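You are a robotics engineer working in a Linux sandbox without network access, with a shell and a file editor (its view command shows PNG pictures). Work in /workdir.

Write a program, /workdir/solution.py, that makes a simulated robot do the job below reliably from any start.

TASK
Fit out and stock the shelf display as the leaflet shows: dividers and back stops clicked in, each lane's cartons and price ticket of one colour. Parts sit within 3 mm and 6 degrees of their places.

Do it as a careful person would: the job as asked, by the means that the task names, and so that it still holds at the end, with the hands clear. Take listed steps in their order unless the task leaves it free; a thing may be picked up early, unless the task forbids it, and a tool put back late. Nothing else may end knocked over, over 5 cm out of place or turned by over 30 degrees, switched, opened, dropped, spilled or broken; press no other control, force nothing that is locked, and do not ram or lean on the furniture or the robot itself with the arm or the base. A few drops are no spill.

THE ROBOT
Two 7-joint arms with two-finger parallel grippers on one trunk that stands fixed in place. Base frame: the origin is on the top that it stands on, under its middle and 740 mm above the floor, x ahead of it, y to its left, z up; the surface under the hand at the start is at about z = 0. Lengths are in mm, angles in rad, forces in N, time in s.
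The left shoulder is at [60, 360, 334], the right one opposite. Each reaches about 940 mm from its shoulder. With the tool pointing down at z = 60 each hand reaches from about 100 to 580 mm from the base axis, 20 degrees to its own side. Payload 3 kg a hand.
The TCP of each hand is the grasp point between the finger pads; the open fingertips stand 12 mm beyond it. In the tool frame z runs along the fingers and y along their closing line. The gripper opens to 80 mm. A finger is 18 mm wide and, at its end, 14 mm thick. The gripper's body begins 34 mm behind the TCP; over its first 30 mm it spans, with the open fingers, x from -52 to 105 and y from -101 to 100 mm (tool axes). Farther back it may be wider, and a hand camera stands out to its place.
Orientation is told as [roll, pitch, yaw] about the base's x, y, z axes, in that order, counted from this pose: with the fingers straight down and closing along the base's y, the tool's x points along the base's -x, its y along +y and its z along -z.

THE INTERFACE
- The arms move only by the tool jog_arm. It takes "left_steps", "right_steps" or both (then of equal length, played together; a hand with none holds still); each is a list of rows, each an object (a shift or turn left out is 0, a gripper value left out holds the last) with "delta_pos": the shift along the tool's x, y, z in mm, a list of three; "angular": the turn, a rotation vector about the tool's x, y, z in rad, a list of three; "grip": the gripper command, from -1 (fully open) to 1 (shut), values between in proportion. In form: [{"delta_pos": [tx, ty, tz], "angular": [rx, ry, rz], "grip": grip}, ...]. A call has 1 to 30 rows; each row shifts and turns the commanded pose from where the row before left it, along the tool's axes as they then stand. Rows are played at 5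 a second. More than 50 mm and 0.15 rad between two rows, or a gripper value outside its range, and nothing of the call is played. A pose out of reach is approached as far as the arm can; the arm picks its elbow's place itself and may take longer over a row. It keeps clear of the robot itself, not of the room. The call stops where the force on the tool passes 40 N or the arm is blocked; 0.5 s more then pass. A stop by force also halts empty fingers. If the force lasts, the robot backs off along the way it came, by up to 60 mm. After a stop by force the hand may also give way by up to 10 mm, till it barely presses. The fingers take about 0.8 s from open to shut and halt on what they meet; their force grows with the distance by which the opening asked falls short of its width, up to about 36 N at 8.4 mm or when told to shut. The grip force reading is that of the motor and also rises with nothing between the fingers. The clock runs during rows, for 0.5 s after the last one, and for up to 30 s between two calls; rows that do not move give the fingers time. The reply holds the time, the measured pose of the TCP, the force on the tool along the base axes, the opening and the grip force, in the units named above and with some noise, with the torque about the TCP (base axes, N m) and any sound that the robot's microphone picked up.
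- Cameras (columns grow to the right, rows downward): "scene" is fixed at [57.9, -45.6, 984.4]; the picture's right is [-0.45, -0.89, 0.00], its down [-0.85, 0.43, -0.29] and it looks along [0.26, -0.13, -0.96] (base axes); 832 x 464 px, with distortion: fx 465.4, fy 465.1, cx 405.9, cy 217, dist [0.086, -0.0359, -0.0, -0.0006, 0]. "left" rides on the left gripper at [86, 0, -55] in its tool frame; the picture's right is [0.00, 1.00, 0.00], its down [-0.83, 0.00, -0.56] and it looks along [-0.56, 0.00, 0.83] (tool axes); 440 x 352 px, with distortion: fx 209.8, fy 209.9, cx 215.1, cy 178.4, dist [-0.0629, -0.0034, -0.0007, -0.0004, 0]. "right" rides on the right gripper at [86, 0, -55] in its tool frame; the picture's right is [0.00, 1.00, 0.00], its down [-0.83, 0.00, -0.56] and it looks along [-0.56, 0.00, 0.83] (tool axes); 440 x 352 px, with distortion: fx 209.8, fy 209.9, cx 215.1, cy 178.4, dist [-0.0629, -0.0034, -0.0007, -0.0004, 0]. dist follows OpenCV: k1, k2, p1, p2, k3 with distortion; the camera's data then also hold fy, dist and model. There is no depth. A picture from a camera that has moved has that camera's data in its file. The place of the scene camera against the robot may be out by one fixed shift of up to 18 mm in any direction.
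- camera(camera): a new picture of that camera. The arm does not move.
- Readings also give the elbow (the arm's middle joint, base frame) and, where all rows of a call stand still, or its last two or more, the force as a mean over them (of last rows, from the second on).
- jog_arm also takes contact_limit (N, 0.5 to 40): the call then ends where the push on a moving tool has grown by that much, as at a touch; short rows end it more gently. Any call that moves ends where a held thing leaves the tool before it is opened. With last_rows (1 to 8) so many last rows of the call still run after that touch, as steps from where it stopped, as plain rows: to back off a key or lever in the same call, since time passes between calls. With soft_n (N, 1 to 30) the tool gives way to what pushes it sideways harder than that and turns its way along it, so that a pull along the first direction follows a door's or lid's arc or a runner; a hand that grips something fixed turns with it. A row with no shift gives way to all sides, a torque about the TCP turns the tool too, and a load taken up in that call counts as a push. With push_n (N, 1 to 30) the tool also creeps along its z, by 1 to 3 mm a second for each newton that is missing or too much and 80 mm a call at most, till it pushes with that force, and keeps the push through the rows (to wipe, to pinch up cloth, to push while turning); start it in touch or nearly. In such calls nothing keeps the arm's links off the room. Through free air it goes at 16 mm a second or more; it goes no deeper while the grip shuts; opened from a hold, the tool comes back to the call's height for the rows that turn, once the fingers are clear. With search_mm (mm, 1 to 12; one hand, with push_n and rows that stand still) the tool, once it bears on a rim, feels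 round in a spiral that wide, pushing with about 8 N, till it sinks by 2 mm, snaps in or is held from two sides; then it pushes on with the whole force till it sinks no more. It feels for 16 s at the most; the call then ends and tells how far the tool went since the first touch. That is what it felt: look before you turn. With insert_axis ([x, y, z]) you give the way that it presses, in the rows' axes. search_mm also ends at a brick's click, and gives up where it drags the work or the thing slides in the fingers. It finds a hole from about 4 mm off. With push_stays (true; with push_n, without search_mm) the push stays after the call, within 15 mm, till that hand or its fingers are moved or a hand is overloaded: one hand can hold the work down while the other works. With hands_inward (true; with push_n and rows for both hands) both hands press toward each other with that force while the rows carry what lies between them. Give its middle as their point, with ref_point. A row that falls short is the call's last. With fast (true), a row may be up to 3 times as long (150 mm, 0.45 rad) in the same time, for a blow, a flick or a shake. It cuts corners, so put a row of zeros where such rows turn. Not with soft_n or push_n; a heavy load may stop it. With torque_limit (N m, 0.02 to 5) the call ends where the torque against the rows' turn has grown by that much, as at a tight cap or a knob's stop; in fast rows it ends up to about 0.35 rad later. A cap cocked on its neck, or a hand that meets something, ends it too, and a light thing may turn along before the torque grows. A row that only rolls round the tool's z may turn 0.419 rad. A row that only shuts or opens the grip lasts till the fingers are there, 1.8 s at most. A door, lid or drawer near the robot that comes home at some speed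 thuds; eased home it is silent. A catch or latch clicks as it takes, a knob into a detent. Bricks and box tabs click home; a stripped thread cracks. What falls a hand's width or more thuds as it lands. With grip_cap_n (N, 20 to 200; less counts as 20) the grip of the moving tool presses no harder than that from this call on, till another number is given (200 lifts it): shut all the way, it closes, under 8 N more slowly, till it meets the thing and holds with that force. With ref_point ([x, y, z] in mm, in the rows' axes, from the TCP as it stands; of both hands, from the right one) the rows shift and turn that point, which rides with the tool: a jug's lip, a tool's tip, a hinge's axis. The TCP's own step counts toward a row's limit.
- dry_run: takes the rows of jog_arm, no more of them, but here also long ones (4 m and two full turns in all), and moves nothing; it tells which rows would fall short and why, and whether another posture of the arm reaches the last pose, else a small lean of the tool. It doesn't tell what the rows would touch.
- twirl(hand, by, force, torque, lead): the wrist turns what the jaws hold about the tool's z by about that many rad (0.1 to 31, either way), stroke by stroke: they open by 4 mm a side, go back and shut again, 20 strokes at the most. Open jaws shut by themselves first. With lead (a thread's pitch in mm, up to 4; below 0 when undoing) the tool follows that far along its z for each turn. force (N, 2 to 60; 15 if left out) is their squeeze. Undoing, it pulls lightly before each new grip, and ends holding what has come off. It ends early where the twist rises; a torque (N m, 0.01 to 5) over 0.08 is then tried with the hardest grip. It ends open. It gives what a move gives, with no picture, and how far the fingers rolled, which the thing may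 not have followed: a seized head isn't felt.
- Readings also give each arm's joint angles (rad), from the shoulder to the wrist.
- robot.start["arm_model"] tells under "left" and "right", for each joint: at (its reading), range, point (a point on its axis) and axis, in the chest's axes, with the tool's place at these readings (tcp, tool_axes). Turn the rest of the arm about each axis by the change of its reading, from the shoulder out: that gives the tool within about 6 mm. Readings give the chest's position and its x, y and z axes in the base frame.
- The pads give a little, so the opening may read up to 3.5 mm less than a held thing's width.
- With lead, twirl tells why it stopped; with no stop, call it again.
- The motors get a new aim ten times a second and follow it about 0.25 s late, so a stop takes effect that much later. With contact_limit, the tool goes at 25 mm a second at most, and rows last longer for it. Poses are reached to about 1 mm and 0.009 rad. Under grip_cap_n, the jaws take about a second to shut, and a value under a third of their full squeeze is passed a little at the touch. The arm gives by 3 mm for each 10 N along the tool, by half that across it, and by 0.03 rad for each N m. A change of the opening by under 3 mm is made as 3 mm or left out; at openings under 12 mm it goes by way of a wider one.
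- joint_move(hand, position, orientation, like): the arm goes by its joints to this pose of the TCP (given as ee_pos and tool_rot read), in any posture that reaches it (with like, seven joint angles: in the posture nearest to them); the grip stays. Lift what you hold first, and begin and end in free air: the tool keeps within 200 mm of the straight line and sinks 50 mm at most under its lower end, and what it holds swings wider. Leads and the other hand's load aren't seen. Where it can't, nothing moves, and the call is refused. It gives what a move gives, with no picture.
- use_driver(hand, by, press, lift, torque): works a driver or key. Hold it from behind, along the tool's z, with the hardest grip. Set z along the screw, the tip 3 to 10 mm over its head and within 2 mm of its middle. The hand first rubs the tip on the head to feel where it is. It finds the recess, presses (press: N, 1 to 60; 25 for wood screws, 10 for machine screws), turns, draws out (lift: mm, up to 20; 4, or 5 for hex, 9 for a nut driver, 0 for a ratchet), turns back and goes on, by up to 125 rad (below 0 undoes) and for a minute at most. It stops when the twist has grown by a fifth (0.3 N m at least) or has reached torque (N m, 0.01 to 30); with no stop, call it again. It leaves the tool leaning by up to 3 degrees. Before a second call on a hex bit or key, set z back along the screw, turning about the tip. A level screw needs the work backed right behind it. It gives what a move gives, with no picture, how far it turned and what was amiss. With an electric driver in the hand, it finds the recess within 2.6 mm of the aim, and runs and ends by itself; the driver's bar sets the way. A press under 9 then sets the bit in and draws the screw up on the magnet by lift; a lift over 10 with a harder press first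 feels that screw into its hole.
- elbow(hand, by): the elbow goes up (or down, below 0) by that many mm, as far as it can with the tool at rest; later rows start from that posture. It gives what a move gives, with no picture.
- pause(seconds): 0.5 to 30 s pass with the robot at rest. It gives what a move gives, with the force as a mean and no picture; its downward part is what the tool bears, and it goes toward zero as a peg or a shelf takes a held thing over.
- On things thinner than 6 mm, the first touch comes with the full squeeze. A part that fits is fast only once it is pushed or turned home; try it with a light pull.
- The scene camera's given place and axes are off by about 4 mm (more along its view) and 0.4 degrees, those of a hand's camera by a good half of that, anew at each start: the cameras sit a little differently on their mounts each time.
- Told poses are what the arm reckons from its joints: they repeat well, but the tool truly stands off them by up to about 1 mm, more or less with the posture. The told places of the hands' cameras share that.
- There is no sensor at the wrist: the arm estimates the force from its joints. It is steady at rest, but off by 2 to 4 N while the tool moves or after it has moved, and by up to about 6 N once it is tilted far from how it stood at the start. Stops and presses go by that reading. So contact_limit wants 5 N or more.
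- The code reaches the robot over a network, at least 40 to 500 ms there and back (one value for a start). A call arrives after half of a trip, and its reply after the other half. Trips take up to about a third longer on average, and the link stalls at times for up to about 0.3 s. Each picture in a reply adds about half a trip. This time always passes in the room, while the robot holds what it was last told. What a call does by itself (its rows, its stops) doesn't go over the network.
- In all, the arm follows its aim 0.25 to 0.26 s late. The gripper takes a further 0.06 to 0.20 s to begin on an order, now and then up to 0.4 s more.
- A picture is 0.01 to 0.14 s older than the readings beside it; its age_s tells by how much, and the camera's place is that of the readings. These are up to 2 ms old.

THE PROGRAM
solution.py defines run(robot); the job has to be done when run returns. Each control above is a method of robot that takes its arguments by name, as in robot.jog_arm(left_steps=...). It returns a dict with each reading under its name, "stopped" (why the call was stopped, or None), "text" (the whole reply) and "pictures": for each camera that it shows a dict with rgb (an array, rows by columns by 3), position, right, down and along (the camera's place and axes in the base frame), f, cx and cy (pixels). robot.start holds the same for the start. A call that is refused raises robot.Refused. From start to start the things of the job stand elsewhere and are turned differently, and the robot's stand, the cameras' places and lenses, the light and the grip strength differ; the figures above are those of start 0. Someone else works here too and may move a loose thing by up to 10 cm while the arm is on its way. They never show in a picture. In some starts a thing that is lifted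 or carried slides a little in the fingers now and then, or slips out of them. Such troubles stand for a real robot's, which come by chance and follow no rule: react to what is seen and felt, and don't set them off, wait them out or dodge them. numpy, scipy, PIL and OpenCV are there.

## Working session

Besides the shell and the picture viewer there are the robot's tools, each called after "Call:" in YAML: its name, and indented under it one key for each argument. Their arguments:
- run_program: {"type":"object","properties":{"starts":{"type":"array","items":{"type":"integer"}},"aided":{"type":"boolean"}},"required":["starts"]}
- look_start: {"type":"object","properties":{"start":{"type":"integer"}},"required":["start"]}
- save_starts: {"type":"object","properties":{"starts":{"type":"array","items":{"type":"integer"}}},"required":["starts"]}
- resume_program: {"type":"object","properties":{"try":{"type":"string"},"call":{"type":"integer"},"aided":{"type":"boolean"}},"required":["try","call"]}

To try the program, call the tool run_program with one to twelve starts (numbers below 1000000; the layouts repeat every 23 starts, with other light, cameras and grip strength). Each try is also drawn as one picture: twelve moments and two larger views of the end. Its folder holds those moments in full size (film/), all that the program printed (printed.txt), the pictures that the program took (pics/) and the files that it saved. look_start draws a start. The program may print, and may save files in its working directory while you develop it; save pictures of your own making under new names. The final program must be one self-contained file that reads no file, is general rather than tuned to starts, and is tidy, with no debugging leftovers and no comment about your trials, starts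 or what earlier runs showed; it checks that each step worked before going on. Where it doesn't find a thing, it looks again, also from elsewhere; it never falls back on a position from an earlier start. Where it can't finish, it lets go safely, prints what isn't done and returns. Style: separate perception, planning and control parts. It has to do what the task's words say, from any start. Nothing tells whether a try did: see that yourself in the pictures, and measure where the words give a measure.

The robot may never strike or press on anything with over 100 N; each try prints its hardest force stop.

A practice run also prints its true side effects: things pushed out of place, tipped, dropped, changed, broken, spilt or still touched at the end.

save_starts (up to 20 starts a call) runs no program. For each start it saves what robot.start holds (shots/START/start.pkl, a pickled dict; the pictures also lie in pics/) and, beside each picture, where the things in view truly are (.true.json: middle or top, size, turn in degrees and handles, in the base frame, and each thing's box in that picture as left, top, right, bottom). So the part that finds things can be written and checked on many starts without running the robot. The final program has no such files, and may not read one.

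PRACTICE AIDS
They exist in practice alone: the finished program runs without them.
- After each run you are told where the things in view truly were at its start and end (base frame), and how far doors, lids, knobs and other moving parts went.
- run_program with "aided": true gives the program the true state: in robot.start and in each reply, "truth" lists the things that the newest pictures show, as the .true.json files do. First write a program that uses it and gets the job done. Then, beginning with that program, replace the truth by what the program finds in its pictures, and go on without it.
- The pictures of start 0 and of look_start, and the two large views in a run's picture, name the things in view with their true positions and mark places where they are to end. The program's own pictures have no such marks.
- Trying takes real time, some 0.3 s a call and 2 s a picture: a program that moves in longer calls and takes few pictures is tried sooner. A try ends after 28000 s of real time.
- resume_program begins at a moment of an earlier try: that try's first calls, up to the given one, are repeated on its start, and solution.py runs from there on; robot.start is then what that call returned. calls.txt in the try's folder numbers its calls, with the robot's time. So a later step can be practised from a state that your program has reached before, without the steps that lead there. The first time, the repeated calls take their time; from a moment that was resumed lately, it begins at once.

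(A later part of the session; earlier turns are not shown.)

View /tmp/v.png

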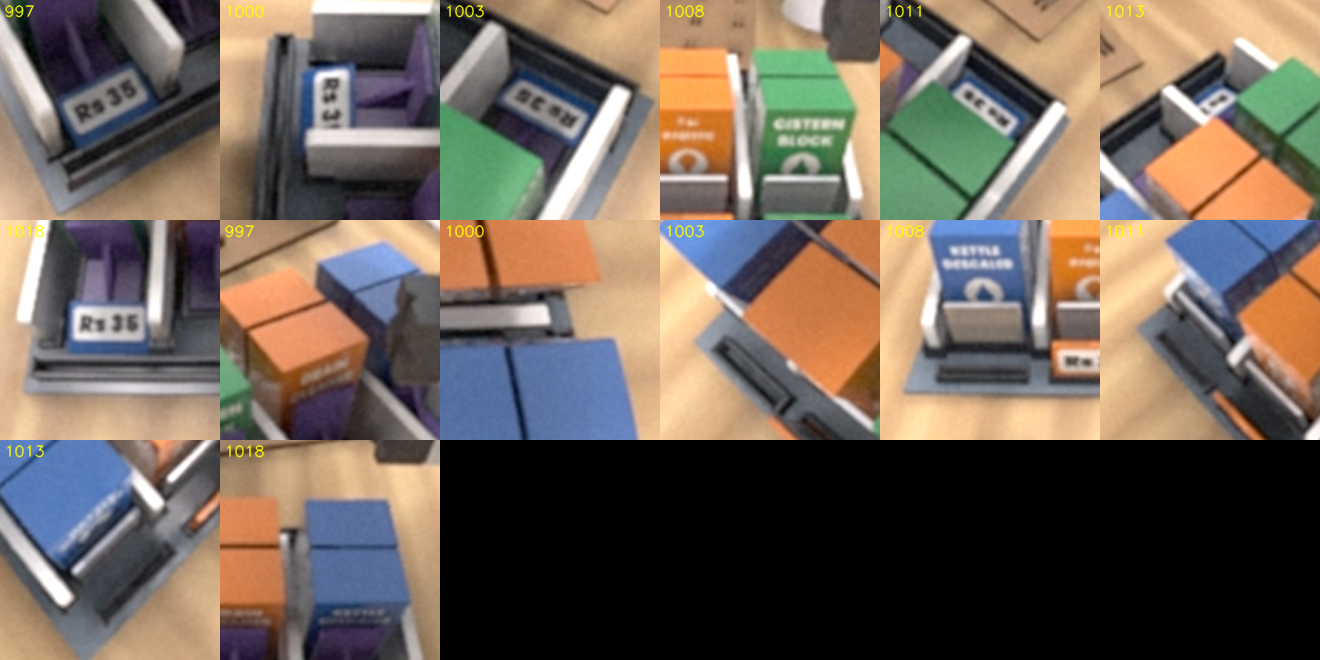

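```bash
cd /workdir && python3 - <<'E'
exec(open('dev/sub.py').read())
sub('e_zwatch.py','''        if kind is TICKET and is_upright(part.pose):
''','''        if kind is TICKET and is_upright(part.pose) and len(views) > 1:
''','''if one.beats(near, 0.04)]''','''if one.beats(near, 0.04) and one.seen >= 3 * ENOUGH_EDGES]''',
'''        for seat in [] if kind.clicks else place.open_seats(SEATS):
            home = place.base @ seat.pose
            if part not in place.candidates(seat):
                continue
            if not differ(kind, home, where, 0.8 * STRAYING[kind], 0.06):
                place.note(part, home, seat)
            elif kind.rim and (leaning := leaning_in(home, kind, where)) is not None:
                place.note(part, leaning)
''','''        for seat in [] if kind.clicks else place.open_seats(SEATS):
            home = place.base @ seat.pose
            if part in place.candidates(seat):
                if kind.rim and has_foot_in(home, where):
                    where = leaning_in(home, kind, where)
                    place.note(part, where)
                if not differ(kind, home, where, 0.8 * STRAYING[kind], 0.055):
                    place.note(part, home, seat)
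''','''def leaning_in(home, kind, where):
    """A flat part that seems to stand just beside its slot has its foot in it and leans: that pose, or else None."""
    foot, top = apply(inverse(home) @ where, np.outer((0, 2), kind.middle))
    if np.all(np.abs(foot) < (2.5, 4.5, 2.5)) and where[2, 2] > 0.93 and abs(where[2, 0]) < 0.1:
        return home @ pose(turn=rot_x(-np.arctan2(top[1], top[2])))
    return None
''','''def has_foot_in(home, where):
    """Whether a flat part is seen to stand nearer to its slot than it could outside the slot's walls."""
    return np.all(np.abs((inverse(home) @ where)[:3, 3]) < (2.5, 5.5, 2.5)) and where[2, 2] > 0.93 and abs(where[2, 0]) < 0.07


def leaning_in(home, kind, where):
    """The pose of a flat part with its top where it is seen, and its hidden foot in its slot."""
    _, across, height = apply(inverse(home) @ where, 2 * kind.middle)
    return home @ pose(turn=rot_x(-np.arctan2(across, height)))
''')
E
cat > dev/insp.py <<'E'
exec(open('/workdir/dev/load.py').read())
import re
N=0
for d in sorted(glob.glob('/workdir/runs/0*'))[int(sys.argv[1])::2]:
    n=int(d.split('/')[-1][:3])
    if n not in map(int,sys.argv[2:]): continue
    run=(n,int(d.split('start')[-1])); R=Run(run)
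    U=[(int(m[1]),int(m[2]),np.array(m[3].split(),float)) for l in R.trace if (m:=re.search(r'^\s*(\d+).*UPDATE ([34]) \[(.*?)\]',l))]
    ch={int(l.split()[0]) for l in R.trace if re.search('CHANGED .*(fence|ticket).*unseated',l)}
    for c,k,pt in [u for u in U if u[0] in ch][:2]+U[-1:]:
        W=R.place(c-1); V=[R.view(x) for x in R.calls(0,c)[-k:]]; w=Watch(W); w.locate_board(BASE,V,8.)
        for p in [p for p in W.parts if p.seat and p.kind in(FENCE,TICKET)]:
            p0=p.pose; s=w.review(p,V); N+=1
            if s.is_above(.45): w._accept(p,s.pose,not is_near(p.middle(),pt) or s.seen<60)
            if not p.seat or s.is_below(due_match(p)): print(run,c,'was flagged' if c in ch else 'NEW',p.name,D(inverse(p0)@s.pose).round(1),D(inverse(p0)@p.pose).round(1),'m%.2f n%d'%(s.match,s.seen),bool(p.seat),flush=True)
print(N)
E
time (export OMP_NUM_THREADS=1 OPENBLAS_NUM_THREADS=1; python3 dev/insp.py 0 49 50 & python3 dev/insp.py 1 49 50; wait); W=130 dev/tx.sh 50 88 960 1061 | grep "blue carton\|CARRY" | grep -v locate | head;  W=130 dev/tx.sh 50 86 330 386 | grep -v "locate\| rack\| tray" | head -40
```

```text
(49, 73) 373 was flagged fence [-5.6  0.4  5.4  0.  14.1 -0.4] [-5.6  0.4  5.4  0.  14.1 -0.4] m0.71 n355 False
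(50, 86) 386 was flagged fence [-8.   0.4  5.4 -0.2 14.1  1.2] [-8.   0.4  5.4 -0.2 14.1  1.2] m0.65 n345 False
(50, 86) 798 was flagged orange ticket [-0.4  2.2  0.5 14.   0.7  0. ] [   0.     0.     0.    -0.    15.  -179.4] m0.52 n322 False
(50, 87) 899 was flagged orange ticket [ -0.2 -17.8   8.1 -90.4   1.2  -2.7] [ -0.2 -17.8   8.1 -90.4   1.2  -2.7] m0.62 n397 False
(50, 90) 334 was flagged fence [  6.2   0.    5.4  -0.1 -14.1  -0.8] [  6.2   0.    5.4  -0.1 -14.1  -0.8] m0.86 n270 False
(50, 92) 819 was flagged orange ticket [-0.6  0.4  0.1  9.8 -0.4  0.4] [  0.    0.    0.   -0.  -14.1 179.4] m0.61 n291 False
72
(50, 92) 868 was flagged orange ticket [ -1.1 -20.7   8.4 -89.7   0.1  -0.1] [ -1.1 -20.7   8.4 -89.7   0.1  -0.1] m0.52 n414 False
82
 962 2061.6 review blue carton* [265.5 -74.1] [-0 -2.2 0 0 0 0.1] m0.57 n474 t0.9 v4 
 962 2061.6 CARRY header [324 100 8 -108.7 0.] -> [391 -140.2 7 -90.1 0.] seat cost 1.1
1007 2171.3 review blue carton* [265.6 -74.1] [0 -2.4 0 0 0 0.1] m0.60 n470 t0.9 v4 
1007 2171.3 CHANGED blue carton [263.2 -74.1 7 -89.9 0.] unseated 
1007 2171.3 CARRY blue carton [263.2 -74.1 7 -89.9 0.] -> [265.6 -74.1 7 -90 0.] seat cost 5.2
1041 2252.4 review blue carton* [265.3 -73.5] [0.4 -0.8 0 0 0 0.3] m0.58 n124 t1.0 v1 
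1057 2281.4 review blue carton* [265.9 -73.8] [0.6 -1.4 0 0 0 0.5] m0.55 n499 t0.9 v4 
 331 679.9 ins [-0.2 0.2 11.2] [1.6 1 -0.1] 
 332 681.1 ins [-0.2 0.2 10.6] [-0.2 0.5 0.6] row 2 (right hand): touch 
 333 698.3 ins [-0.8 -4.6 4.6] [0.1 4.6 8.7] {'push_n': 8, 'search_mm': 3} 
 334 699.8 ins [-0.1 -4 3.9] [2.5 0.6 4.1] row 2 (right hand): touch 
 335 702.6 ins [0.4 -4.1 3.4] [3.9 -1.3 10.5] {'push_n': 10} 
 336 703.7 ins [0.3 -3.6 3.5] [4.1 -8.2 8.6] 
 340 707.6 review fence* [412.8 -368.7] [0.9 -2.8 0.6 1.3 1.8 -0.3] m0.62 n54 t0.0 v1 
 342 713.5 CARRY fence [208.5 -513.7 8 -106.4 0.] -> [347.2 -361.2 7 -6.5 0.] seat cost 4.9
 take right c3.4 w3 o17.0 tip[0 0 27.] lean15 n3 h140 q[-0.9 -0.3 -0.4 2.8 -2.2 -0.4 -0.3]
 leave right c1.2 w3 o17.0 tip[0 0 27.] lean15 n2 h140 q[0 -0.5 -0.1 2.8 -0 1 -3.]
 354 739.1 shut 2.2 30.9 [1.6 -1.3 2.] 
 358 748.6 PRINT refused 358 joint_move it found no way there; nothing moved [-0.3 -0.6 -0.1 2.9 -0.9 0.5 -1.9]
 362 754.9 held [0.2 0.3 0.2 0 -0 0.1] [0.51, 0.28, 0.16, 0.58] 
 362 754.9 base [-0.6 -2.3 -0.1 0 0 -1.] m0.61 n1356
 364 763.2 held [0 0 0 -0 0 0.] [0.86, 0.66, 0.64, 0.86] 
 364 763.2 base [-0.2 0 0.1 0 0 -0.1] m0.54 n691
 367 767.1 ins [0.6 0.3 11.2] [0.9 -1.3 0.] 
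 368 769.5 ins [0.5 -0 -0.4] [2.1 -1.9 1.8] row 8 (right hand): touch 
 372 773.3 review fence* [344.8 -363.2] [0.1 -0 0 0 0 0.5] m0.80 n54 t0.0 v1 
 378 783.7 LOOK AGAIN [353 -300 0.] []
 386 795.8 UPDATE 4 [353 -300 0.]
 386 795.8 base [0.5 -0.5 0.3 0 0 0.1] m0.61 n7077
 386 795.8 review back stop* [292.8 -257.9] [-0.1 0.2 0 0 0 -0.3] m0.48 n636 t0.9 v4 
 386 795.8 review back stop* [423.7 -275.3] [-0.3 0.1 0 0 0 -0.1] m0.46 n635 t1.0 v4 
 386 795.8 review fence* [410.8 -372.4] [-8 0.4 5.4 -0.1 14.1 1.2] m0.65 n345 t0.0 v4 
 386 795.8 CHANGED fence [403 -371 12.4 -6.3 14.1] unseated 
 386 795.8 CARRY fence [403 -371 12.4 -6.3 14.1] -> [410.8 -372.4 7 -7.5 0.] seat cost 2.1
 take right c0.5 w3 o17.0 tip[0 0 21.] lean14 n2 h140 q[-0.1 -0.3 0 2.7 0 1 0.1]
 leave right c1.4 w3 o17.0 tip[0 0 21.] lean0 n2 h140 q[0.1 -0.4 -0.1 2.8 -0.1 0.7 0.1]
real	2m34.241s
user	4m48.386s
sys	0m0.710s
```

```bash
cd /workdir && dev/build.sh && rm -rf /tmp/src051 && cp -r src /tmp/src051
```

```text
built
```

Call:
run_program:
  starts: [93,94,95,96,97,98,99,100,101,150]
  aided: false

```text
start 93: the program ran to its end; ended at 1703 s after 893 calls; force stops 0; side effects: none; picture: runs/051_start93/film.png
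truly, at the start (base frame, mm): display base middle [350.0, -154.0, 14.0], turned 178.0 degrees; front fence middle [242.0, -364.0, 27.0], turned -102.0 degrees; price ticket middle [180.0, -428.0, 23.0], turned -102.0 degrees; descaler carton middle [466.0, -528.0, 40.0], turned 89.0 degrees; descaler carton middle [469.0, -419.0, 40.0], turned -93.0 degrees; front fence middle [227.0, -438.0, 27.0], turned -102.0 degrees; price ticket middle [165.0, -502.0, 23.0], turned -102.0 degrees; drain cleaner carton middle [384.0, -327.0, 40.0], turned -78.0 degrees; drain cleaner carton middle [401.0, -476.0, 40.0], turned -140.0 degrees; front fence middle [212.0, -511.0, 27.0], turned -102.0 degrees; price ticket middle [194.0, -355.0, 23.0], turned -102.0 degrees; cistern block carton middle [405.0, -402.0, 40.0], turned -90.0 degrees; cistern block carton middle [449.0, -301.0, 40.0], turned -85.0 degrees; display header middle [445.0, 100.0, 71.0], turned -93.0 degrees; lane divider middle [294.0, 178.0, 33.0], turned -93.0 degrees; lane divider middle [291.0, 132.0, 33.0], turned -93.0 degrees
truly, at the end (base frame, mm): display base middle [349.0, -153.0, 14.0], turned 178.0 degrees; front fence middle [417.0, -91.0, 26.0], turned -1.0 degrees; price ticket middle [418.0, -67.0, 22.0], turned -2.0 degrees; descaler carton middle [415.0, -153.0, 47.0], turned 178.0 degrees; descaler carton middle [416.0, -116.0, 47.0], turned -2.0 degrees; front fence middle [351.0, -89.0, 26.0], turned 178.0 degrees; price ticket middle [352.0, -65.0, 22.0], turned -2.0 degrees; drain cleaner carton middle [350.0, -114.0, 47.0], turned -2.0 degrees; drain cleaner carton middle [349.0, -151.0, 47.0], turned -2.0 degrees; front fence middle [285.0, -86.0, 26.0], turned -2.0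 degrees; price ticket middle [285.0, -63.0, 22.0], turned -2.0 degrees; cistern block carton middle [284.0, -111.0, 47.0], turned -2.0 degrees; cistern block carton middle [283.0, -149.0, 47.0], turned -2.0 degrees; display header middle [346.0, -238.0, 70.0], turned 178.0 degrees; lane divider middle [448.0, -156.0, 32.0], turned 178.0 degrees; lane divider middle [382.0, -154.0, 32.0], turned 178.0 degrees
real 2103 cpu 279 sim 1703 calls 889 setbacks 0 open 0 mem 286

start 94: the program ran to its end; ended at 2033 s after 907 calls; force stops 0; side effects: none; picture: runs/051_start94/film.png
truly, at the start (base frame, mm): display base middle [305.0, -140.0, 14.0], turned -90.0 degrees; front fence middle [258.0, -311.0, 27.0], turned -92.0 degrees; price ticket middle [207.0, -384.0, 23.0], turned -92.0 degrees; descaler carton middle [551.0, -387.0, 40.0], turned -96.0 degrees; front fence middle [255.0, -386.0, 27.0], turned -92.0 degrees; price ticket middle [204.0, -459.0, 23.0], turned -92.0 degrees; drain cleaner carton middle [103.0, -233.0, 40.0], turned 90.0 degrees; drain cleaner carton middle [538.0, -499.0, 40.0], turned -13.0 degrees; front fence middle [252.0, -461.0, 27.0], turned -92.0 degrees; price ticket middle [210.0, -310.0, 23.0], turned -92.0 degrees; cistern block carton middle [404.0, -384.0, 40.0], turned -172.0 degrees; cistern block carton middle [441.0, -315.0, 40.0], turned 176.0 degrees; display header middle [386.0, 161.0, 71.0], turned -87.0 degrees; lane divider middle [228.0, 222.0, 33.0], turned -87.0 degrees; lane divider middle [230.0, 176.0, 33.0], turned -87.0 degrees; lane divider middle [233.0, 130.0, 33.0], turned -87.0 degrees
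truly, at the end (base frame, mm): display base middle [304.0, -141.0, 14.0], turned -90.0 degrees; front fence middle [240.0, -75.0, 26.0], turned -90.0 degrees; price ticket middle [216.0, -74.0, 22.0], turned 90.0 degrees; descaler carton middle [266.0, -75.0, 47.0], turned 90.0 degrees; descaler carton middle [301.0, -76.0, 47.0], turned 90.0 degrees; front fence middle [240.0, -207.0, 26.0], turned 90.0 degrees; price ticket middle [216.0, -141.0, 22.0], turned 90.0 degrees; drain cleaner carton middle [265.0, -141.0, 47.0], turned -90.0 degrees; drain cleaner carton middle [301.0, -140.0, 47.0], turned 90.0 degrees; front fence middle [240.0, -141.0, 26.0], turned 90.0 degrees; price ticket middle [216.0, -207.0, 22.0], turned -90.0 degrees; cistern block carton middle [302.0, -208.0, 47.0], turned 90.0 degrees; cistern block carton middle [265.0, -207.0, 47.0], turned -90.0 degrees; display header middle [390.0, -141.0, 70.0], turned -90.0 degrees; lane divider middle [304.0, -42.0, 32.0], turned -90.0 degrees; lane divider middle [304.0, -108.0, 32.0], turned -90.0 degrees
real 2305 cpu 296 sim 2033 calls 904 setbacks 3 open 0 mem 269

start 95: the program ran to its end; ended at 3306 s after 1450 calls; force stops 0; side effects: none; picture: runs/051_start95/film.png
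truly, at the start (base frame, mm): display base middle [328.0, -41.0, 14.0], turned -19.0 degrees; front fence middle [222.0, -231.0, 27.0], turned -87.0 degrees; price ticket middle [178.0, -308.0, 23.0], turned -87.0 degrees; descaler carton middle [547.0, -380.0, 40.0], turned -105.0 degrees; descaler carton middle [525.0, -303.0, 40.0], turned -62.0 degrees; front fence middle [226.0, -306.0, 27.0], turned -87.0 degrees; price ticket middle [182.0, -383.0, 23.0], turned -87.0 degrees; drain cleaner carton middle [128.0, -53.0, 40.0], turned 53.0 degrees; drain cleaner carton middle [261.0, -516.0, 40.0], turned -4.0 degrees; front fence middle [230.0, -381.0, 27.0], turned -87.0 degrees; price ticket middle [174.0, -233.0, 23.0], turned -87.0 degrees; cistern block carton middle [410.0, -320.0, 40.0], turned -120.0 degrees; cistern block carton middle [402.0, -239.0, 40.0], turned -75.0 degrees; display header middle [428.0, 253.0, 71.0], turned -85.0 degrees; lane divider middle [267.0, 307.0, 33.0], turned -85.0 degrees; lane divider middle [271.0, 262.0, 33.0], turned -85.0 degrees
truly, at the end (base frame, mm): display base middle [306.0, -52.0, 14.0], turned -21.0 degrees; front fence middle [222.0, -89.0, 26.0], turned -21.0 degrees; price ticket middle [213.0, -111.0, 22.0], turned 159.0 degrees; descaler carton middle [244.0, -31.0, 47.0], turned 159.0 degrees; descaler carton middle [230.0, -65.0, 47.0], turned 160.0 degrees; front fence middle [346.0, -135.0, 26.0], turned 160.0 degrees; price ticket middle [275.0, -134.0, 22.0], turned 160.0 degrees; drain cleaner carton middle [305.0, -55.0, 47.0], turned -21.0 degrees; drain cleaner carton middle [292.0, -90.0, 47.0], turned 159.0 degrees; front fence middle [284.0, -112.0, 26.0], turned 159.0 degrees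; price ticket middle [337.0, -157.0, 22.0], turned 159.0 degrees; cistern block carton middle [367.0, -76.0, 47.0], turned 159.0 degrees; cistern block carton middle [354.0, -112.0, 47.0], turned 159.0 degrees; display header middle [337.0, 31.0, 70.0], turned -21.0 degrees; lane divider middle [214.0, -17.0, 32.0], turned -21.0 degrees; lane divider middle [399.0, -87.0, 32.0], turned -21.0 degrees
real 3685 cpu 598 sim 3306 calls 1441 setbacks 32 open 0 mem 271

start 96: the program ran to its end; ended at 1651 s after 765 calls; force stops 0; side effects: none; picture: runs/051_start96/film.png
truly, at the start (base frame, mm): display base middle [357.0, -345.0, 14.0], turned 13.0 degrees; front fence middle [193.0, -533.0, 27.0], turned -103.0 degrees; price ticket middle [129.0, -595.0, 23.0], turned -103.0 degrees; descaler carton middle [403.0, -752.0, 40.0], turned -125.0 degrees; descaler carton middle [538.0, -618.0, 40.0], turned -121.0 degrees; front fence middle [176.0, -606.0, 27.0], turned -103.0 degrees; price ticket middle [112.0, -668.0, 23.0], turned -103.0 degrees; drain cleaner carton middle [407.0, -516.0, 40.0], turned -83.0 degrees; drain cleaner carton middle [346.0, -673.0, 40.0], turned 77.0 degrees; front fence middle [159.0, -679.0, 27.0], turned -103.0 degrees; price ticket middle [146.0, -522.0, 23.0], turned -103.0 degrees; cistern block carton middle [413.0, -648.0, 40.0], turned -101.0 degrees; cistern block carton middle [495.0, -536.0, 40.0], turned -79.0 degrees; display header middle [446.0, -40.0, 71.0], turned -86.0 degrees; lane divider middle [286.0, 17.0, 33.0], turned -86.0 degrees; lane divider middle [290.0, -29.0, 33.0], turned -86.0 degrees
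truly, at the end (base frame, mm): display base middle [357.0, -345.0, 14.0], turned 13.0 degrees; price ticket middle [313.0, -445.0, 22.0], turned -167.0 degrees; descaler carton middle [719.0, -525.0, 40.0], turned 53.0 degrees; descaler carton middle [293.0, -363.0, 47.0], turned -167.0 degrees; price ticket middle [377.0, -431.0, 22.0], turned -167.0 degrees; drain cleaner carton middle [366.0, -383.0, 47.0], turned -168.0 degrees; drain cleaner carton middle [358.0, -348.0, 47.0], turned 13.0 degrees; front fence middle [307.0, -422.0, 26.0], turned 13.0 degrees; price ticket middle [442.0, -416.0, 22.0], turned -167.0 degrees; cistern block carton middle [422.0, -333.0, 47.0], turned -167.0 degrees; cistern block carton middle [430.0, -369.0, 47.0], turned -167.0 degrees; display header middle [338.0, -259.0, 70.0], turned 13.0 degrees; lane divider middle [325.0, -352.0, 32.0], turned 13.0 degrees; lane divider middle [261.0, -367.0, 32.0], turned 13.0 degrees; lane divider middle [390.0, -338.0, 32.0], turned 13.0 degrees; lane divider middle [454.0, -323.0, 32.0], turned 13.0 degrees
real 2077 cpu 292 sim 1651 calls 762 setbacks 2 open 1 mem 269

start 97: the program ran to its end; ended at 1641 s after 833 calls; force stops 0; side effects: none; picture: runs/051_start97/film.png
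truly, at the start (base frame, mm): display base middle [219.0, -160.0, 14.0], turned 87.0 degrees; front fence middle [232.0, -359.0, 27.0], turned -91.0 degrees; price ticket middle [183.0, -433.0, 23.0], turned -91.0 degrees; descaler carton middle [402.0, -562.0, 40.0], turned -78.0 degrees; descaler carton middle [411.0, -482.0, 40.0], turned -90.0 degrees; front fence middle [231.0, -433.0, 27.0], turned -91.0 degrees; price ticket middle [182.0, -508.0, 23.0], turned -91.0 degrees; drain cleaner carton middle [458.0, -34.0, 40.0], turned -113.0 degrees; drain cleaner carton middle [593.0, -528.0, 40.0], turned 19.0 degrees; front fence middle [230.0, -508.0, 27.0], turned -91.0 degrees; price ticket middle [184.0, -358.0, 23.0], turned -91.0 degrees; cistern block carton middle [430.0, -302.0, 40.0], turned -116.0 degrees; cistern block carton middle [376.0, -8.0, 40.0], turned 27.0 degrees; display header middle [361.0, 165.0, 71.0], turned -86.0 degrees; lane divider middle [201.0, 222.0, 33.0], turned -86.0 degrees; lane divider middle [204.0, 176.0, 33.0], turned -86.0 degrees
truly, at the end (base frame, mm): display base middle [239.0, -142.0, 14.0], turned 87.0 degrees; price ticket middle [324.0, -212.0, 22.0], turned -93.0 degrees; descaler carton middle [275.0, -210.0, 47.0], turned -92.0 degrees; descaler carton middle [239.0, -209.0, 47.0], turned -92.0 degrees; price ticket middle [327.0, -146.0, 22.0], turned -93.0 degrees; drain cleaner carton middle [241.0, -142.0, 47.0], turned -93.0 degrees; drain cleaner carton middle [275.0, -144.0, 47.0], turned 87.0 degrees; price ticket middle [330.0, -80.0, 22.0], turned -93.0 degrees; cistern block carton middle [244.0, -76.0, 47.0], turned -93.0 degrees; cistern block carton middle [280.0, -77.0, 47.0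], turned 87.0 degrees; display header middle [153.0, -138.0, 70.0], turned 87.0 degrees; lane divider middle [243.0, -43.0, 32.0], turned 87.0 degrees; lane divider middle [240.0, -109.0, 32.0], turned 87.0 degrees; lane divider middle [237.0, -175.0, 32.0], turned 87.0 degrees; lane divider middle [234.0, -241.0, 32.0], turned 87.0 degrees; back stop middle [202.0, -207.0, 36.0], turned 87.0 degrees
real 2094 cpu 295 sim 1641 calls 829 setbacks 0 open 0 mem 281

start 98: the program ran to its end; ended at 1555 s after 823 calls; force stops 0; side effects: none; picture: runs/051_start98/film.png
truly, at the start (base frame, mm): display base middle [305.0, -140.0, 14.0], turned -90.0 degrees; front fence middle [266.0, -314.0, 27.0], turned -87.0 degrees; price ticket middle [222.0, -391.0, 23.0], turned -87.0 degrees; descaler carton middle [78.0, -534.0, 40.0], turned -145.0 degrees; descaler carton middle [551.0, -402.0, 40.0], turned -69.0 degrees; front fence middle [270.0, -389.0, 27.0], turned -87.0 degrees; price ticket middle [225.0, -466.0, 23.0], turned -87.0 degrees; drain cleaner carton middle [460.0, -273.0, 40.0], turned -88.0 degrees; drain cleaner carton middle [453.0, -591.0, 40.0], turned 147.0 degrees; front fence middle [273.0, -463.0, 27.0], turned -87.0 degrees; price ticket middle [218.0, -316.0, 23.0], turned -87.0 degrees; cistern block carton middle [465.0, -366.0, 40.0], turned -108.0 degrees; cistern block carton middle [461.0, -148.0, 40.0], turned 168.0 degrees; display header middle [390.0, 154.0, 71.0], turned -92.0 degrees; lane divider middle [238.0, 229.0, 33.0], turned -92.0 degrees; lane divider middle [236.0, 183.0, 33.0], turned -92.0 degrees
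truly, at the end (base frame, mm): display base middle [304.0, -140.0, 14.0], turned -90.0 degrees; front fence middle [240.0, -75.0, 26.0], turned -90.0 degrees; price ticket middle [216.0, -74.0, 22.0], turned 90.0 degrees; descaler carton middle [263.0, -73.0, 47.0], turned 92.0 degrees; descaler carton middle [302.0, -73.0, 47.0], turned 90.0 degrees; front fence middle [240.0, -206.0, 26.0], turned -89.0 degrees; price ticket middle [216.0, -141.0, 22.0], turned 91.0 degrees; drain cleaner carton middle [301.0, -140.0, 47.0], turned 91.0 degrees; drain cleaner carton middle [264.0, -140.0, 47.0], turned 90.0 degrees; front fence middle [240.0, -141.0, 26.0], turned 91.0 degrees; price ticket middle [217.0, -207.0, 22.0], turned -90.0 degrees; cistern block carton middle [303.0, -206.0, 47.0], turned 91.0 degrees; cistern block carton middle [264.0, -207.0, 47.0], turned -89.0 degrees; display header middle [392.0, -140.0, 70.0], turned -90.0 degrees; lane divider middle [303.0, -41.0, 32.0], turned -90.0 degrees; lane divider middle [304.0, -107.0, 32.0], turned -89.0 degrees
real 1972 cpu 291 sim 1555 calls 823 setbacks 0 open 0 mem 268

start 99: the program ran to its end; ended at 2026 s after 941 calls; force stops 2, the hardest at 40 N; side effects: none; picture: runs/051_start99/film.png
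truly, at the start (base frame, mm): display base middle [305.0, -140.0, 14.0], turned -90.0 degrees; front fence middle [250.0, -332.0, 27.0], turned -89.0 degrees; price ticket middle [204.0, -408.0, 23.0], turned -89.0 degrees; descaler carton middle [446.0, -533.0, 40.0], turned 143.0 degrees; descaler carton middle [506.0, -326.0, 40.0], turned 177.0 degrees; front fence middle [252.0, -407.0, 27.0], turned -89.0 degrees; price ticket middle [206.0, -483.0, 23.0], turned -89.0 degrees; drain cleaner carton middle [139.0, -162.0, 40.0], turned -104.0 degrees; drain cleaner carton middle [459.0, -457.0, 40.0], turned 71.0 degrees; front fence middle [254.0, -482.0, 27.0], turned -89.0 degrees; price ticket middle [202.0, -333.0, 23.0], turned -89.0 degrees; cistern block carton middle [393.0, -348.0, 40.0], turned 99.0 degrees; cistern block carton middle [477.0, -262.0, 40.0], turned 110.0 degrees; display header middle [381.0, 165.0, 71.0], turned -82.0 degrees; lane divider middle [218.0, 213.0, 33.0], turned -82.0 degrees; lane divider middle [224.0, 168.0, 33.0], turned -82.0 degrees
truly, at the end (base frame, mm): display base middle [304.0, -141.0, 14.0], turned -90.0 degrees; front fence middle [240.0, -75.0, 26.0], turned 90.0 degrees; price ticket middle [216.0, -74.0, 22.0], turned 90.0 degrees; descaler carton middle [303.0, -75.0, 47.0], turned -90.0 degrees; descaler carton middle [265.0, -74.0, 47.0], turned -90.0 degrees; front fence middle [240.0, -207.0, 26.0], turned 90.0 degrees; price ticket middle [216.0, -141.0, 22.0], turned 90.0 degrees; drain cleaner carton middle [302.0, -140.0, 47.0], turned 90.0 degrees; drain cleaner carton middle [265.0, -141.0, 47.0], turned 90.0 degrees; front fence middle [240.0, -141.0, 26.0], turned 90.0 degrees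; price ticket middle [216.0, -207.0, 22.0], turned 90.0 degrees; cistern block carton middle [302.0, -207.0, 47.0], turned -90.0 degrees; cistern block carton middle [265.0, -207.0, 47.0], turned -90.0 degrees; display header middle [388.0, -140.0, 70.0], turned 90.0 degrees; lane divider middle [304.0, -42.0, 32.0], turned -90.0 degrees; lane divider middle [304.0, -108.0, 32.0], turned -90.0 degrees
real 2341 cpu 365 sim 2026 calls 940 setbacks 4 open 0 mem 321

start 100: the program ran to its end; ended at 2006 s after 949 calls; force stops 0; side effects: none; picture: runs/051_start100/film.png
truly, at the start (base frame, mm): display base middle [305.0, -240.0, 14.0], turned -90.0 degrees; front fence middle [211.0, -439.0, 27.0], turned -86.0 degrees; price ticket middle [168.0, -517.0, 23.0], turned -86.0 degrees; descaler carton middle [544.0, -505.0, 40.0], turned -124.0 degrees; descaler carton middle [590.0, -404.0, 40.0], turned -70.0 degrees; front fence middle [216.0, -514.0, 27.0], turned -86.0 degrees; price ticket middle [174.0, -592.0, 23.0], turned -86.0 degrees; drain cleaner carton middle [80.0, -203.0, 40.0], turned 99.0 degrees; drain cleaner carton middle [272.0, -666.0, 40.0], turned -3.0 degrees; front fence middle [222.0, -589.0, 27.0], turned -86.0 degrees; price ticket middle [163.0, -442.0, 23.0], turned -86.0 degrees; cistern block carton middle [393.0, -410.0, 40.0], turned -59.0 degrees; cistern block carton middle [472.0, -473.0, 40.0], turned -119.0 degrees; display header middle [369.0, 24.0, 71.0], turned -85.0 degrees; lane divider middle [209.0, 79.0, 33.0], turned -85.0 degrees; lane divider middle [213.0, 34.0, 33.0], turned -85.0 degrees
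truly, at the end (base frame, mm): display base middle [355.0, -209.0, 14.0], turned -86.0 degrees; front fence middle [292.0, -214.0, 26.0], turned -86.0 degrees; price ticket middle [263.0, -150.0, 22.0], turned 94.0 degrees; descaler carton middle [349.0, -144.0, 47.0], turned 94.0 degrees; descaler carton middle [310.0, -146.0, 47.0], turned -86.0 degrees; front fence middle [296.0, -279.0, 26.0], turned -86.0 degrees; price ticket middle [267.0, -215.0, 22.0], turned -86.0 degrees; drain cleaner carton middle [316.0, -211.0, 47.0], turned -87.0 degrees; drain cleaner carton middle [353.0, -211.0, 47.0], turned -86.0 degrees; front fence middle [287.0, -148.0, 26.0], turned 94.0 degrees; price ticket middle [272.0, -281.0, 22.0], turned 94.0 degrees; cistern block carton middle [320.0, -278.0, 47.0], turned -86.0 degrees; cistern block carton middle [357.0, -276.0, 47.0], turned 94.0 degrees; display header middle [441.0, -204.0, 70.0], turned -86.0 degrees; lane divider middle [362.0, -308.0, 32.0], turned -86.0 degrees; lane divider middle [348.0, -111.0, 32.0], turned -86.0 degrees
real 2371 cpu 358 sim 2006 calls 939 setbacks 1 open 0 mem 268

start 101: the program ran to its end; ended at 2329 s after 1056 calls; force stops 0; side effects: none; picture: runs/051_start101/film.png
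truly, at the start (base frame, mm): display base middle [305.0, -340.0, 14.0], turned -90.0 degrees; front fence middle [156.0, -530.0, 27.0], turned -77.0 degrees; price ticket middle [127.0, -614.0, 23.0], turned -77.0 degrees; descaler carton middle [418.0, -787.0, 40.0], turned -89.0 degrees; descaler carton middle [551.0, -569.0, 40.0], turned -103.0 degrees; front fence middle [173.0, -603.0, 27.0], turned -77.0 degrees; price ticket middle [144.0, -687.0, 23.0], turned -77.0 degrees; drain cleaner carton middle [342.0, -534.0, 40.0], turned -152.0 degrees; drain cleaner carton middle [569.0, -745.0, 40.0], turned -147.0 degrees; front fence middle [191.0, -676.0, 27.0], turned -77.0 degrees; price ticket middle [109.0, -541.0, 23.0], turned -77.0 degrees; cistern block carton middle [482.0, -607.0, 40.0], turned -94.0 degrees; cistern block carton middle [471.0, -514.0, 40.0], turned -145.0 degrees; display header middle [393.0, -43.0, 71.0], turned -90.0 degrees; lane divider middle [238.0, 27.0, 33.0], turned -90.0 degrees; lane divider middle [238.0, -19.0, 33.0], turned -90.0 degrees
truly, at the end (base frame, mm): display base middle [365.0, -302.0, 14.0], turned -85.0 degrees; front fence middle [301.0, -307.0, 26.0], turned 95.0 degrees; price ticket middle [272.0, -244.0, 22.0], turned -85.0 degrees; descaler carton middle [356.0, -236.0, 47.0], turned 95.0 degrees; descaler carton middle [321.0, -239.0, 47.0], turned 95.0 degrees; front fence middle [307.0, -373.0, 26.0], turned -85.0 degrees; price ticket middle [277.0, -310.0, 22.0], turned -85.0 degrees; drain cleaner carton middle [363.0, -302.0, 47.0], turned 95.0 degrees; drain cleaner carton middle [326.0, -305.0, 47.0], turned 95.0 degrees; front fence middle [295.0, -242.0, 26.0], turned -85.0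 degrees; price ticket middle [283.0, -376.0, 22.0], turned 95.0 degrees; cistern block carton middle [369.0, -368.0, 47.0], turned 95.0 degrees; cistern block carton middle [332.0, -372.0, 47.0], turned 95.0 degrees; display header middle [451.0, -295.0, 70.0], turned -85.0 degrees; lane divider middle [357.0, -204.0, 32.0], turned -85.0 degrees; lane divider middle [362.0, -269.0, 32.0], turned -85.0 degrees
real 2616 cpu 378 sim 2329 calls 1049 setbacks 10 open 0 mem 277

start 150: the program ran to its end; ended at 1759 s after 951 calls; force stops 0; side effects: none; picture: runs/051_start150/film.png
truly, at the start (base frame, mm): display base middle [368.0, -45.0, 14.0], turned 78.0 degrees; front fence middle [263.0, -227.0, 27.0], turned -90.0 degrees; price ticket middle [215.0, -302.0, 23.0], turned -90.0 degrees; descaler carton middle [574.0, -279.0, 40.0], turned -77.0 degrees; front fence middle [263.0, -302.0, 27.0], turned -90.0 degrees; price ticket middle [215.0, -377.0, 23.0], turned -90.0 degrees; drain cleaner carton middle [152.0, -82.0, 40.0], turned 5.0 degrees; drain cleaner carton middle [380.0, -461.0, 40.0], turned 39.0 degrees; front fence middle [263.0, -377.0, 27.0], turned -90.0 degrees; price ticket middle [215.0, -227.0, 23.0], turned -90.0 degrees; cistern block carton middle [409.0, -370.0, 40.0], turned 101.0 degrees; cistern block carton middle [464.0, -219.0, 40.0], turned -36.0 degrees; display header middle [453.0, 219.0, 71.0], turned -100.0 degrees; lane divider middle [312.0, 314.0, 33.0], turned -100.0 degrees; lane divider middle [304.0, 269.0, 33.0], turned -100.0 degrees; lane divider middle [296.0, 223.0, 33.0], turned -100.0 degrees
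truly, at the end (base frame, mm): display base middle [367.0, -46.0, 14.0], turned 78.0 degrees; price ticket middle [439.0, -129.0, 22.0], turned 78.0 degrees; descaler carton middle [391.0, -118.0, 47.0], turned -102.0 degrees; descaler carton middle [356.0, -112.0, 47.0], turned -102.0 degrees; drain cleaner carton middle [405.0, -53.0, 47.0], turned 78.0 degrees; drain cleaner carton middle [370.0, -47.0, 47.0], turned 78.0 degrees; price ticket middle [467.0, 1.0, 22.0], turned -102.0 degrees; cistern block carton middle [382.0, 18.0, 47.0], turned 78.0 degrees; cistern block carton middle [420.0, 11.0, 47.0], turned -102.0 degrees; display header middle [283.0, -27.0, 70.0], turned 78.0 degrees; lane divider middle [346.0, -142.0, 32.0], turned 78.0 degrees; lane divider middle [360.0, -78.0, 32.0], turned 78.0 degrees; lane divider middle [374.0, -13.0, 32.0], turned 78.0 degrees; lane divider middle [388.0, 51.0, 32.0], turned 78.0 degrees; back stop middle [320.0, -103.0, 36.0], turned 78.0 degrees; back stop middle [348.0, 26.0, 36.0], turned 78.0 degrees
real 2119 cpu 261 sim 1759 calls 941 setbacks 2 open 0 mem 749
```

```bash
cd /workdir && ls runs | tail -12 && wc -l src/*.py && dev/sb.sh 51 96 80
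```

```text
050_start91
050_start92
051_start100
051_start101
051_start150
051_start93
051_start94
051_start95
051_start96
051_start97
051_start98
051_start99
   213 src/a_geometry.py
   144 src/b_robot.py
   345 src/c_edges.py
   222 src/d_models.py
   295 src/e_finding.py
   205 src/e_workplace.py
   261 src/e_zwatch.py
   161 src/f_motion.py
   276 src/g_grasps.py
   250 src/g_routes.py
   217 src/g_tasks.py
   106 src/h_rig.py
   142 src/i_arms.py
   352 src/k_handler.py
   144 src/l_job.py
  3333 total

497 ! right arm was stopped (right hand): the held thing left the tool
497 ! blue carton slipped out of the fingers
506 = blue carton [718 -527 0 52 0] 
575 SEARCH []
```

```bash
cd /workdir && cat runs/051_start96/printed.txt | tail -20; W=170 dev/tx.sh 51 96 485 530; ls runs/051_start96 runs/051_start96/film
```

```text
real 2077 cpu 292 sim 1651 calls 762 setbacks 2 open 1 mem 269
 486 1028.3 locate5 blue carton [402.5 -752.8] [-0.1 -0.6 0 0 0 -0.1] m0.69 n150 t1.0 v1 
 486 1028.3 locate5 blue carton [402.5 -752.8] [-0.1 -0.6 0 0 0 -0.1] m0.69 n150 t1.0 v1 
 488 1035.2 locate3 blue carton [402.9 -753.3] [-0.1 -0.2 0 0 0 0.3] m0.71 n150 t1.0 v1 
 488 1035.2 locate3 blue carton [402.9 -753.3] [-0.1 -0.1 0 0 0 0.2] m0.69 n300 t1.0 v2 
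 493 1044.0 shut 49.3 16.1 [-0.8 2.3 -1.3] 
 497 1054.8 SETBACK the right arm was stopped (right hand): the held thing left the tool; the commanded pose is now the measured one
 497 1054.8 SETBACK the blue carton slipped out of the fingers
 497 1054.8 LOOK AGAIN [463 -689 249.] ['blue carton']
 506 1071.6 UPDATE 3 [463 -689 249.]
 506 1071.6 base [-0.4 -0.2 0.1 0 0 0.] m0.66 n893
 506 1071.6 rack [0 0 0 0 0 0.] m0.64 n52
 506 1071.6 tray [-0 0.2 -0 0 0 -0.2] m0.45 n344
 506 1071.6 CHANGED blue carton [718.8 -527 0 52.7 0.] 
 506 1071.6 CARRY green carton [495.1 -537 0 101.2 0.] -> [430.5 -369.4 7 12.8 0.] seat cost 1.3
 take right c0.3 w50 o64.0 tip[0 0 54.] lean0 n2 h140 q[-0.2 -0.1 -0.2 2.5 -0 0.8 -0.6]
 leave right c0.9 w50 o64.0 tip[0 0 54.] lean0 n2 h140 q[0 -0.4 -0.1 2.8 -0 0.8 1.3]
 511 1084.8 locate5 green carton [495.1 -537.] [0 0 0 0 0 -0.6] m0.64 n150 t1.0 v1 
 511 1084.8 locate5 green carton [495.1 -537.] [0 0 0 0 0 -0.6] m0.64 n150 t1.0 v1 
 513 1091.9 locate3 green carton [495 -537.] [0.4 -1.2 0 0 0 0.3] m0.70 n150 t1.0 v1 
 513 1091.9 locate3 green carton [495 -537.] [0.2 -0.8 0 0 0 -0.1] m0.63 n300 t1.0 v2 
 518 1100.8 shut 49.3 16.8 [-1 2.2 -0.2] 
 524 1113.0 held [-0.6 0.2 -0.5 -0.1 0.4 -0.] [0.8, 0.52, 0.41, 0.8] 
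 524 1113.0 base [0.6 -0.4 0.1 0 0 0.1] m0.67 n1829
 526 1118.5 held [-0 0 0 0.1 0.1 -0.] [0.77, 0.52, 0.47, 0.77] 
 526 1118.5 base [-0.1 -0.2 0.7 0 0 -0.] m0.65 n1267
runs/051_start96:
calls.txt
film
film.png
log.pkl
pics
printed.txt
shots.pkl
solution.py
states.pkl
trace.txt

runs/051_start96/film:
00_0s.png
01_76s.png
02_119s.png
03_185s.png
04_258s.png
05_407s.png
06_568s.png
07_826s.png
08_966s.png
09_1197s.png
10_1404s.png
11_1651s.png
```

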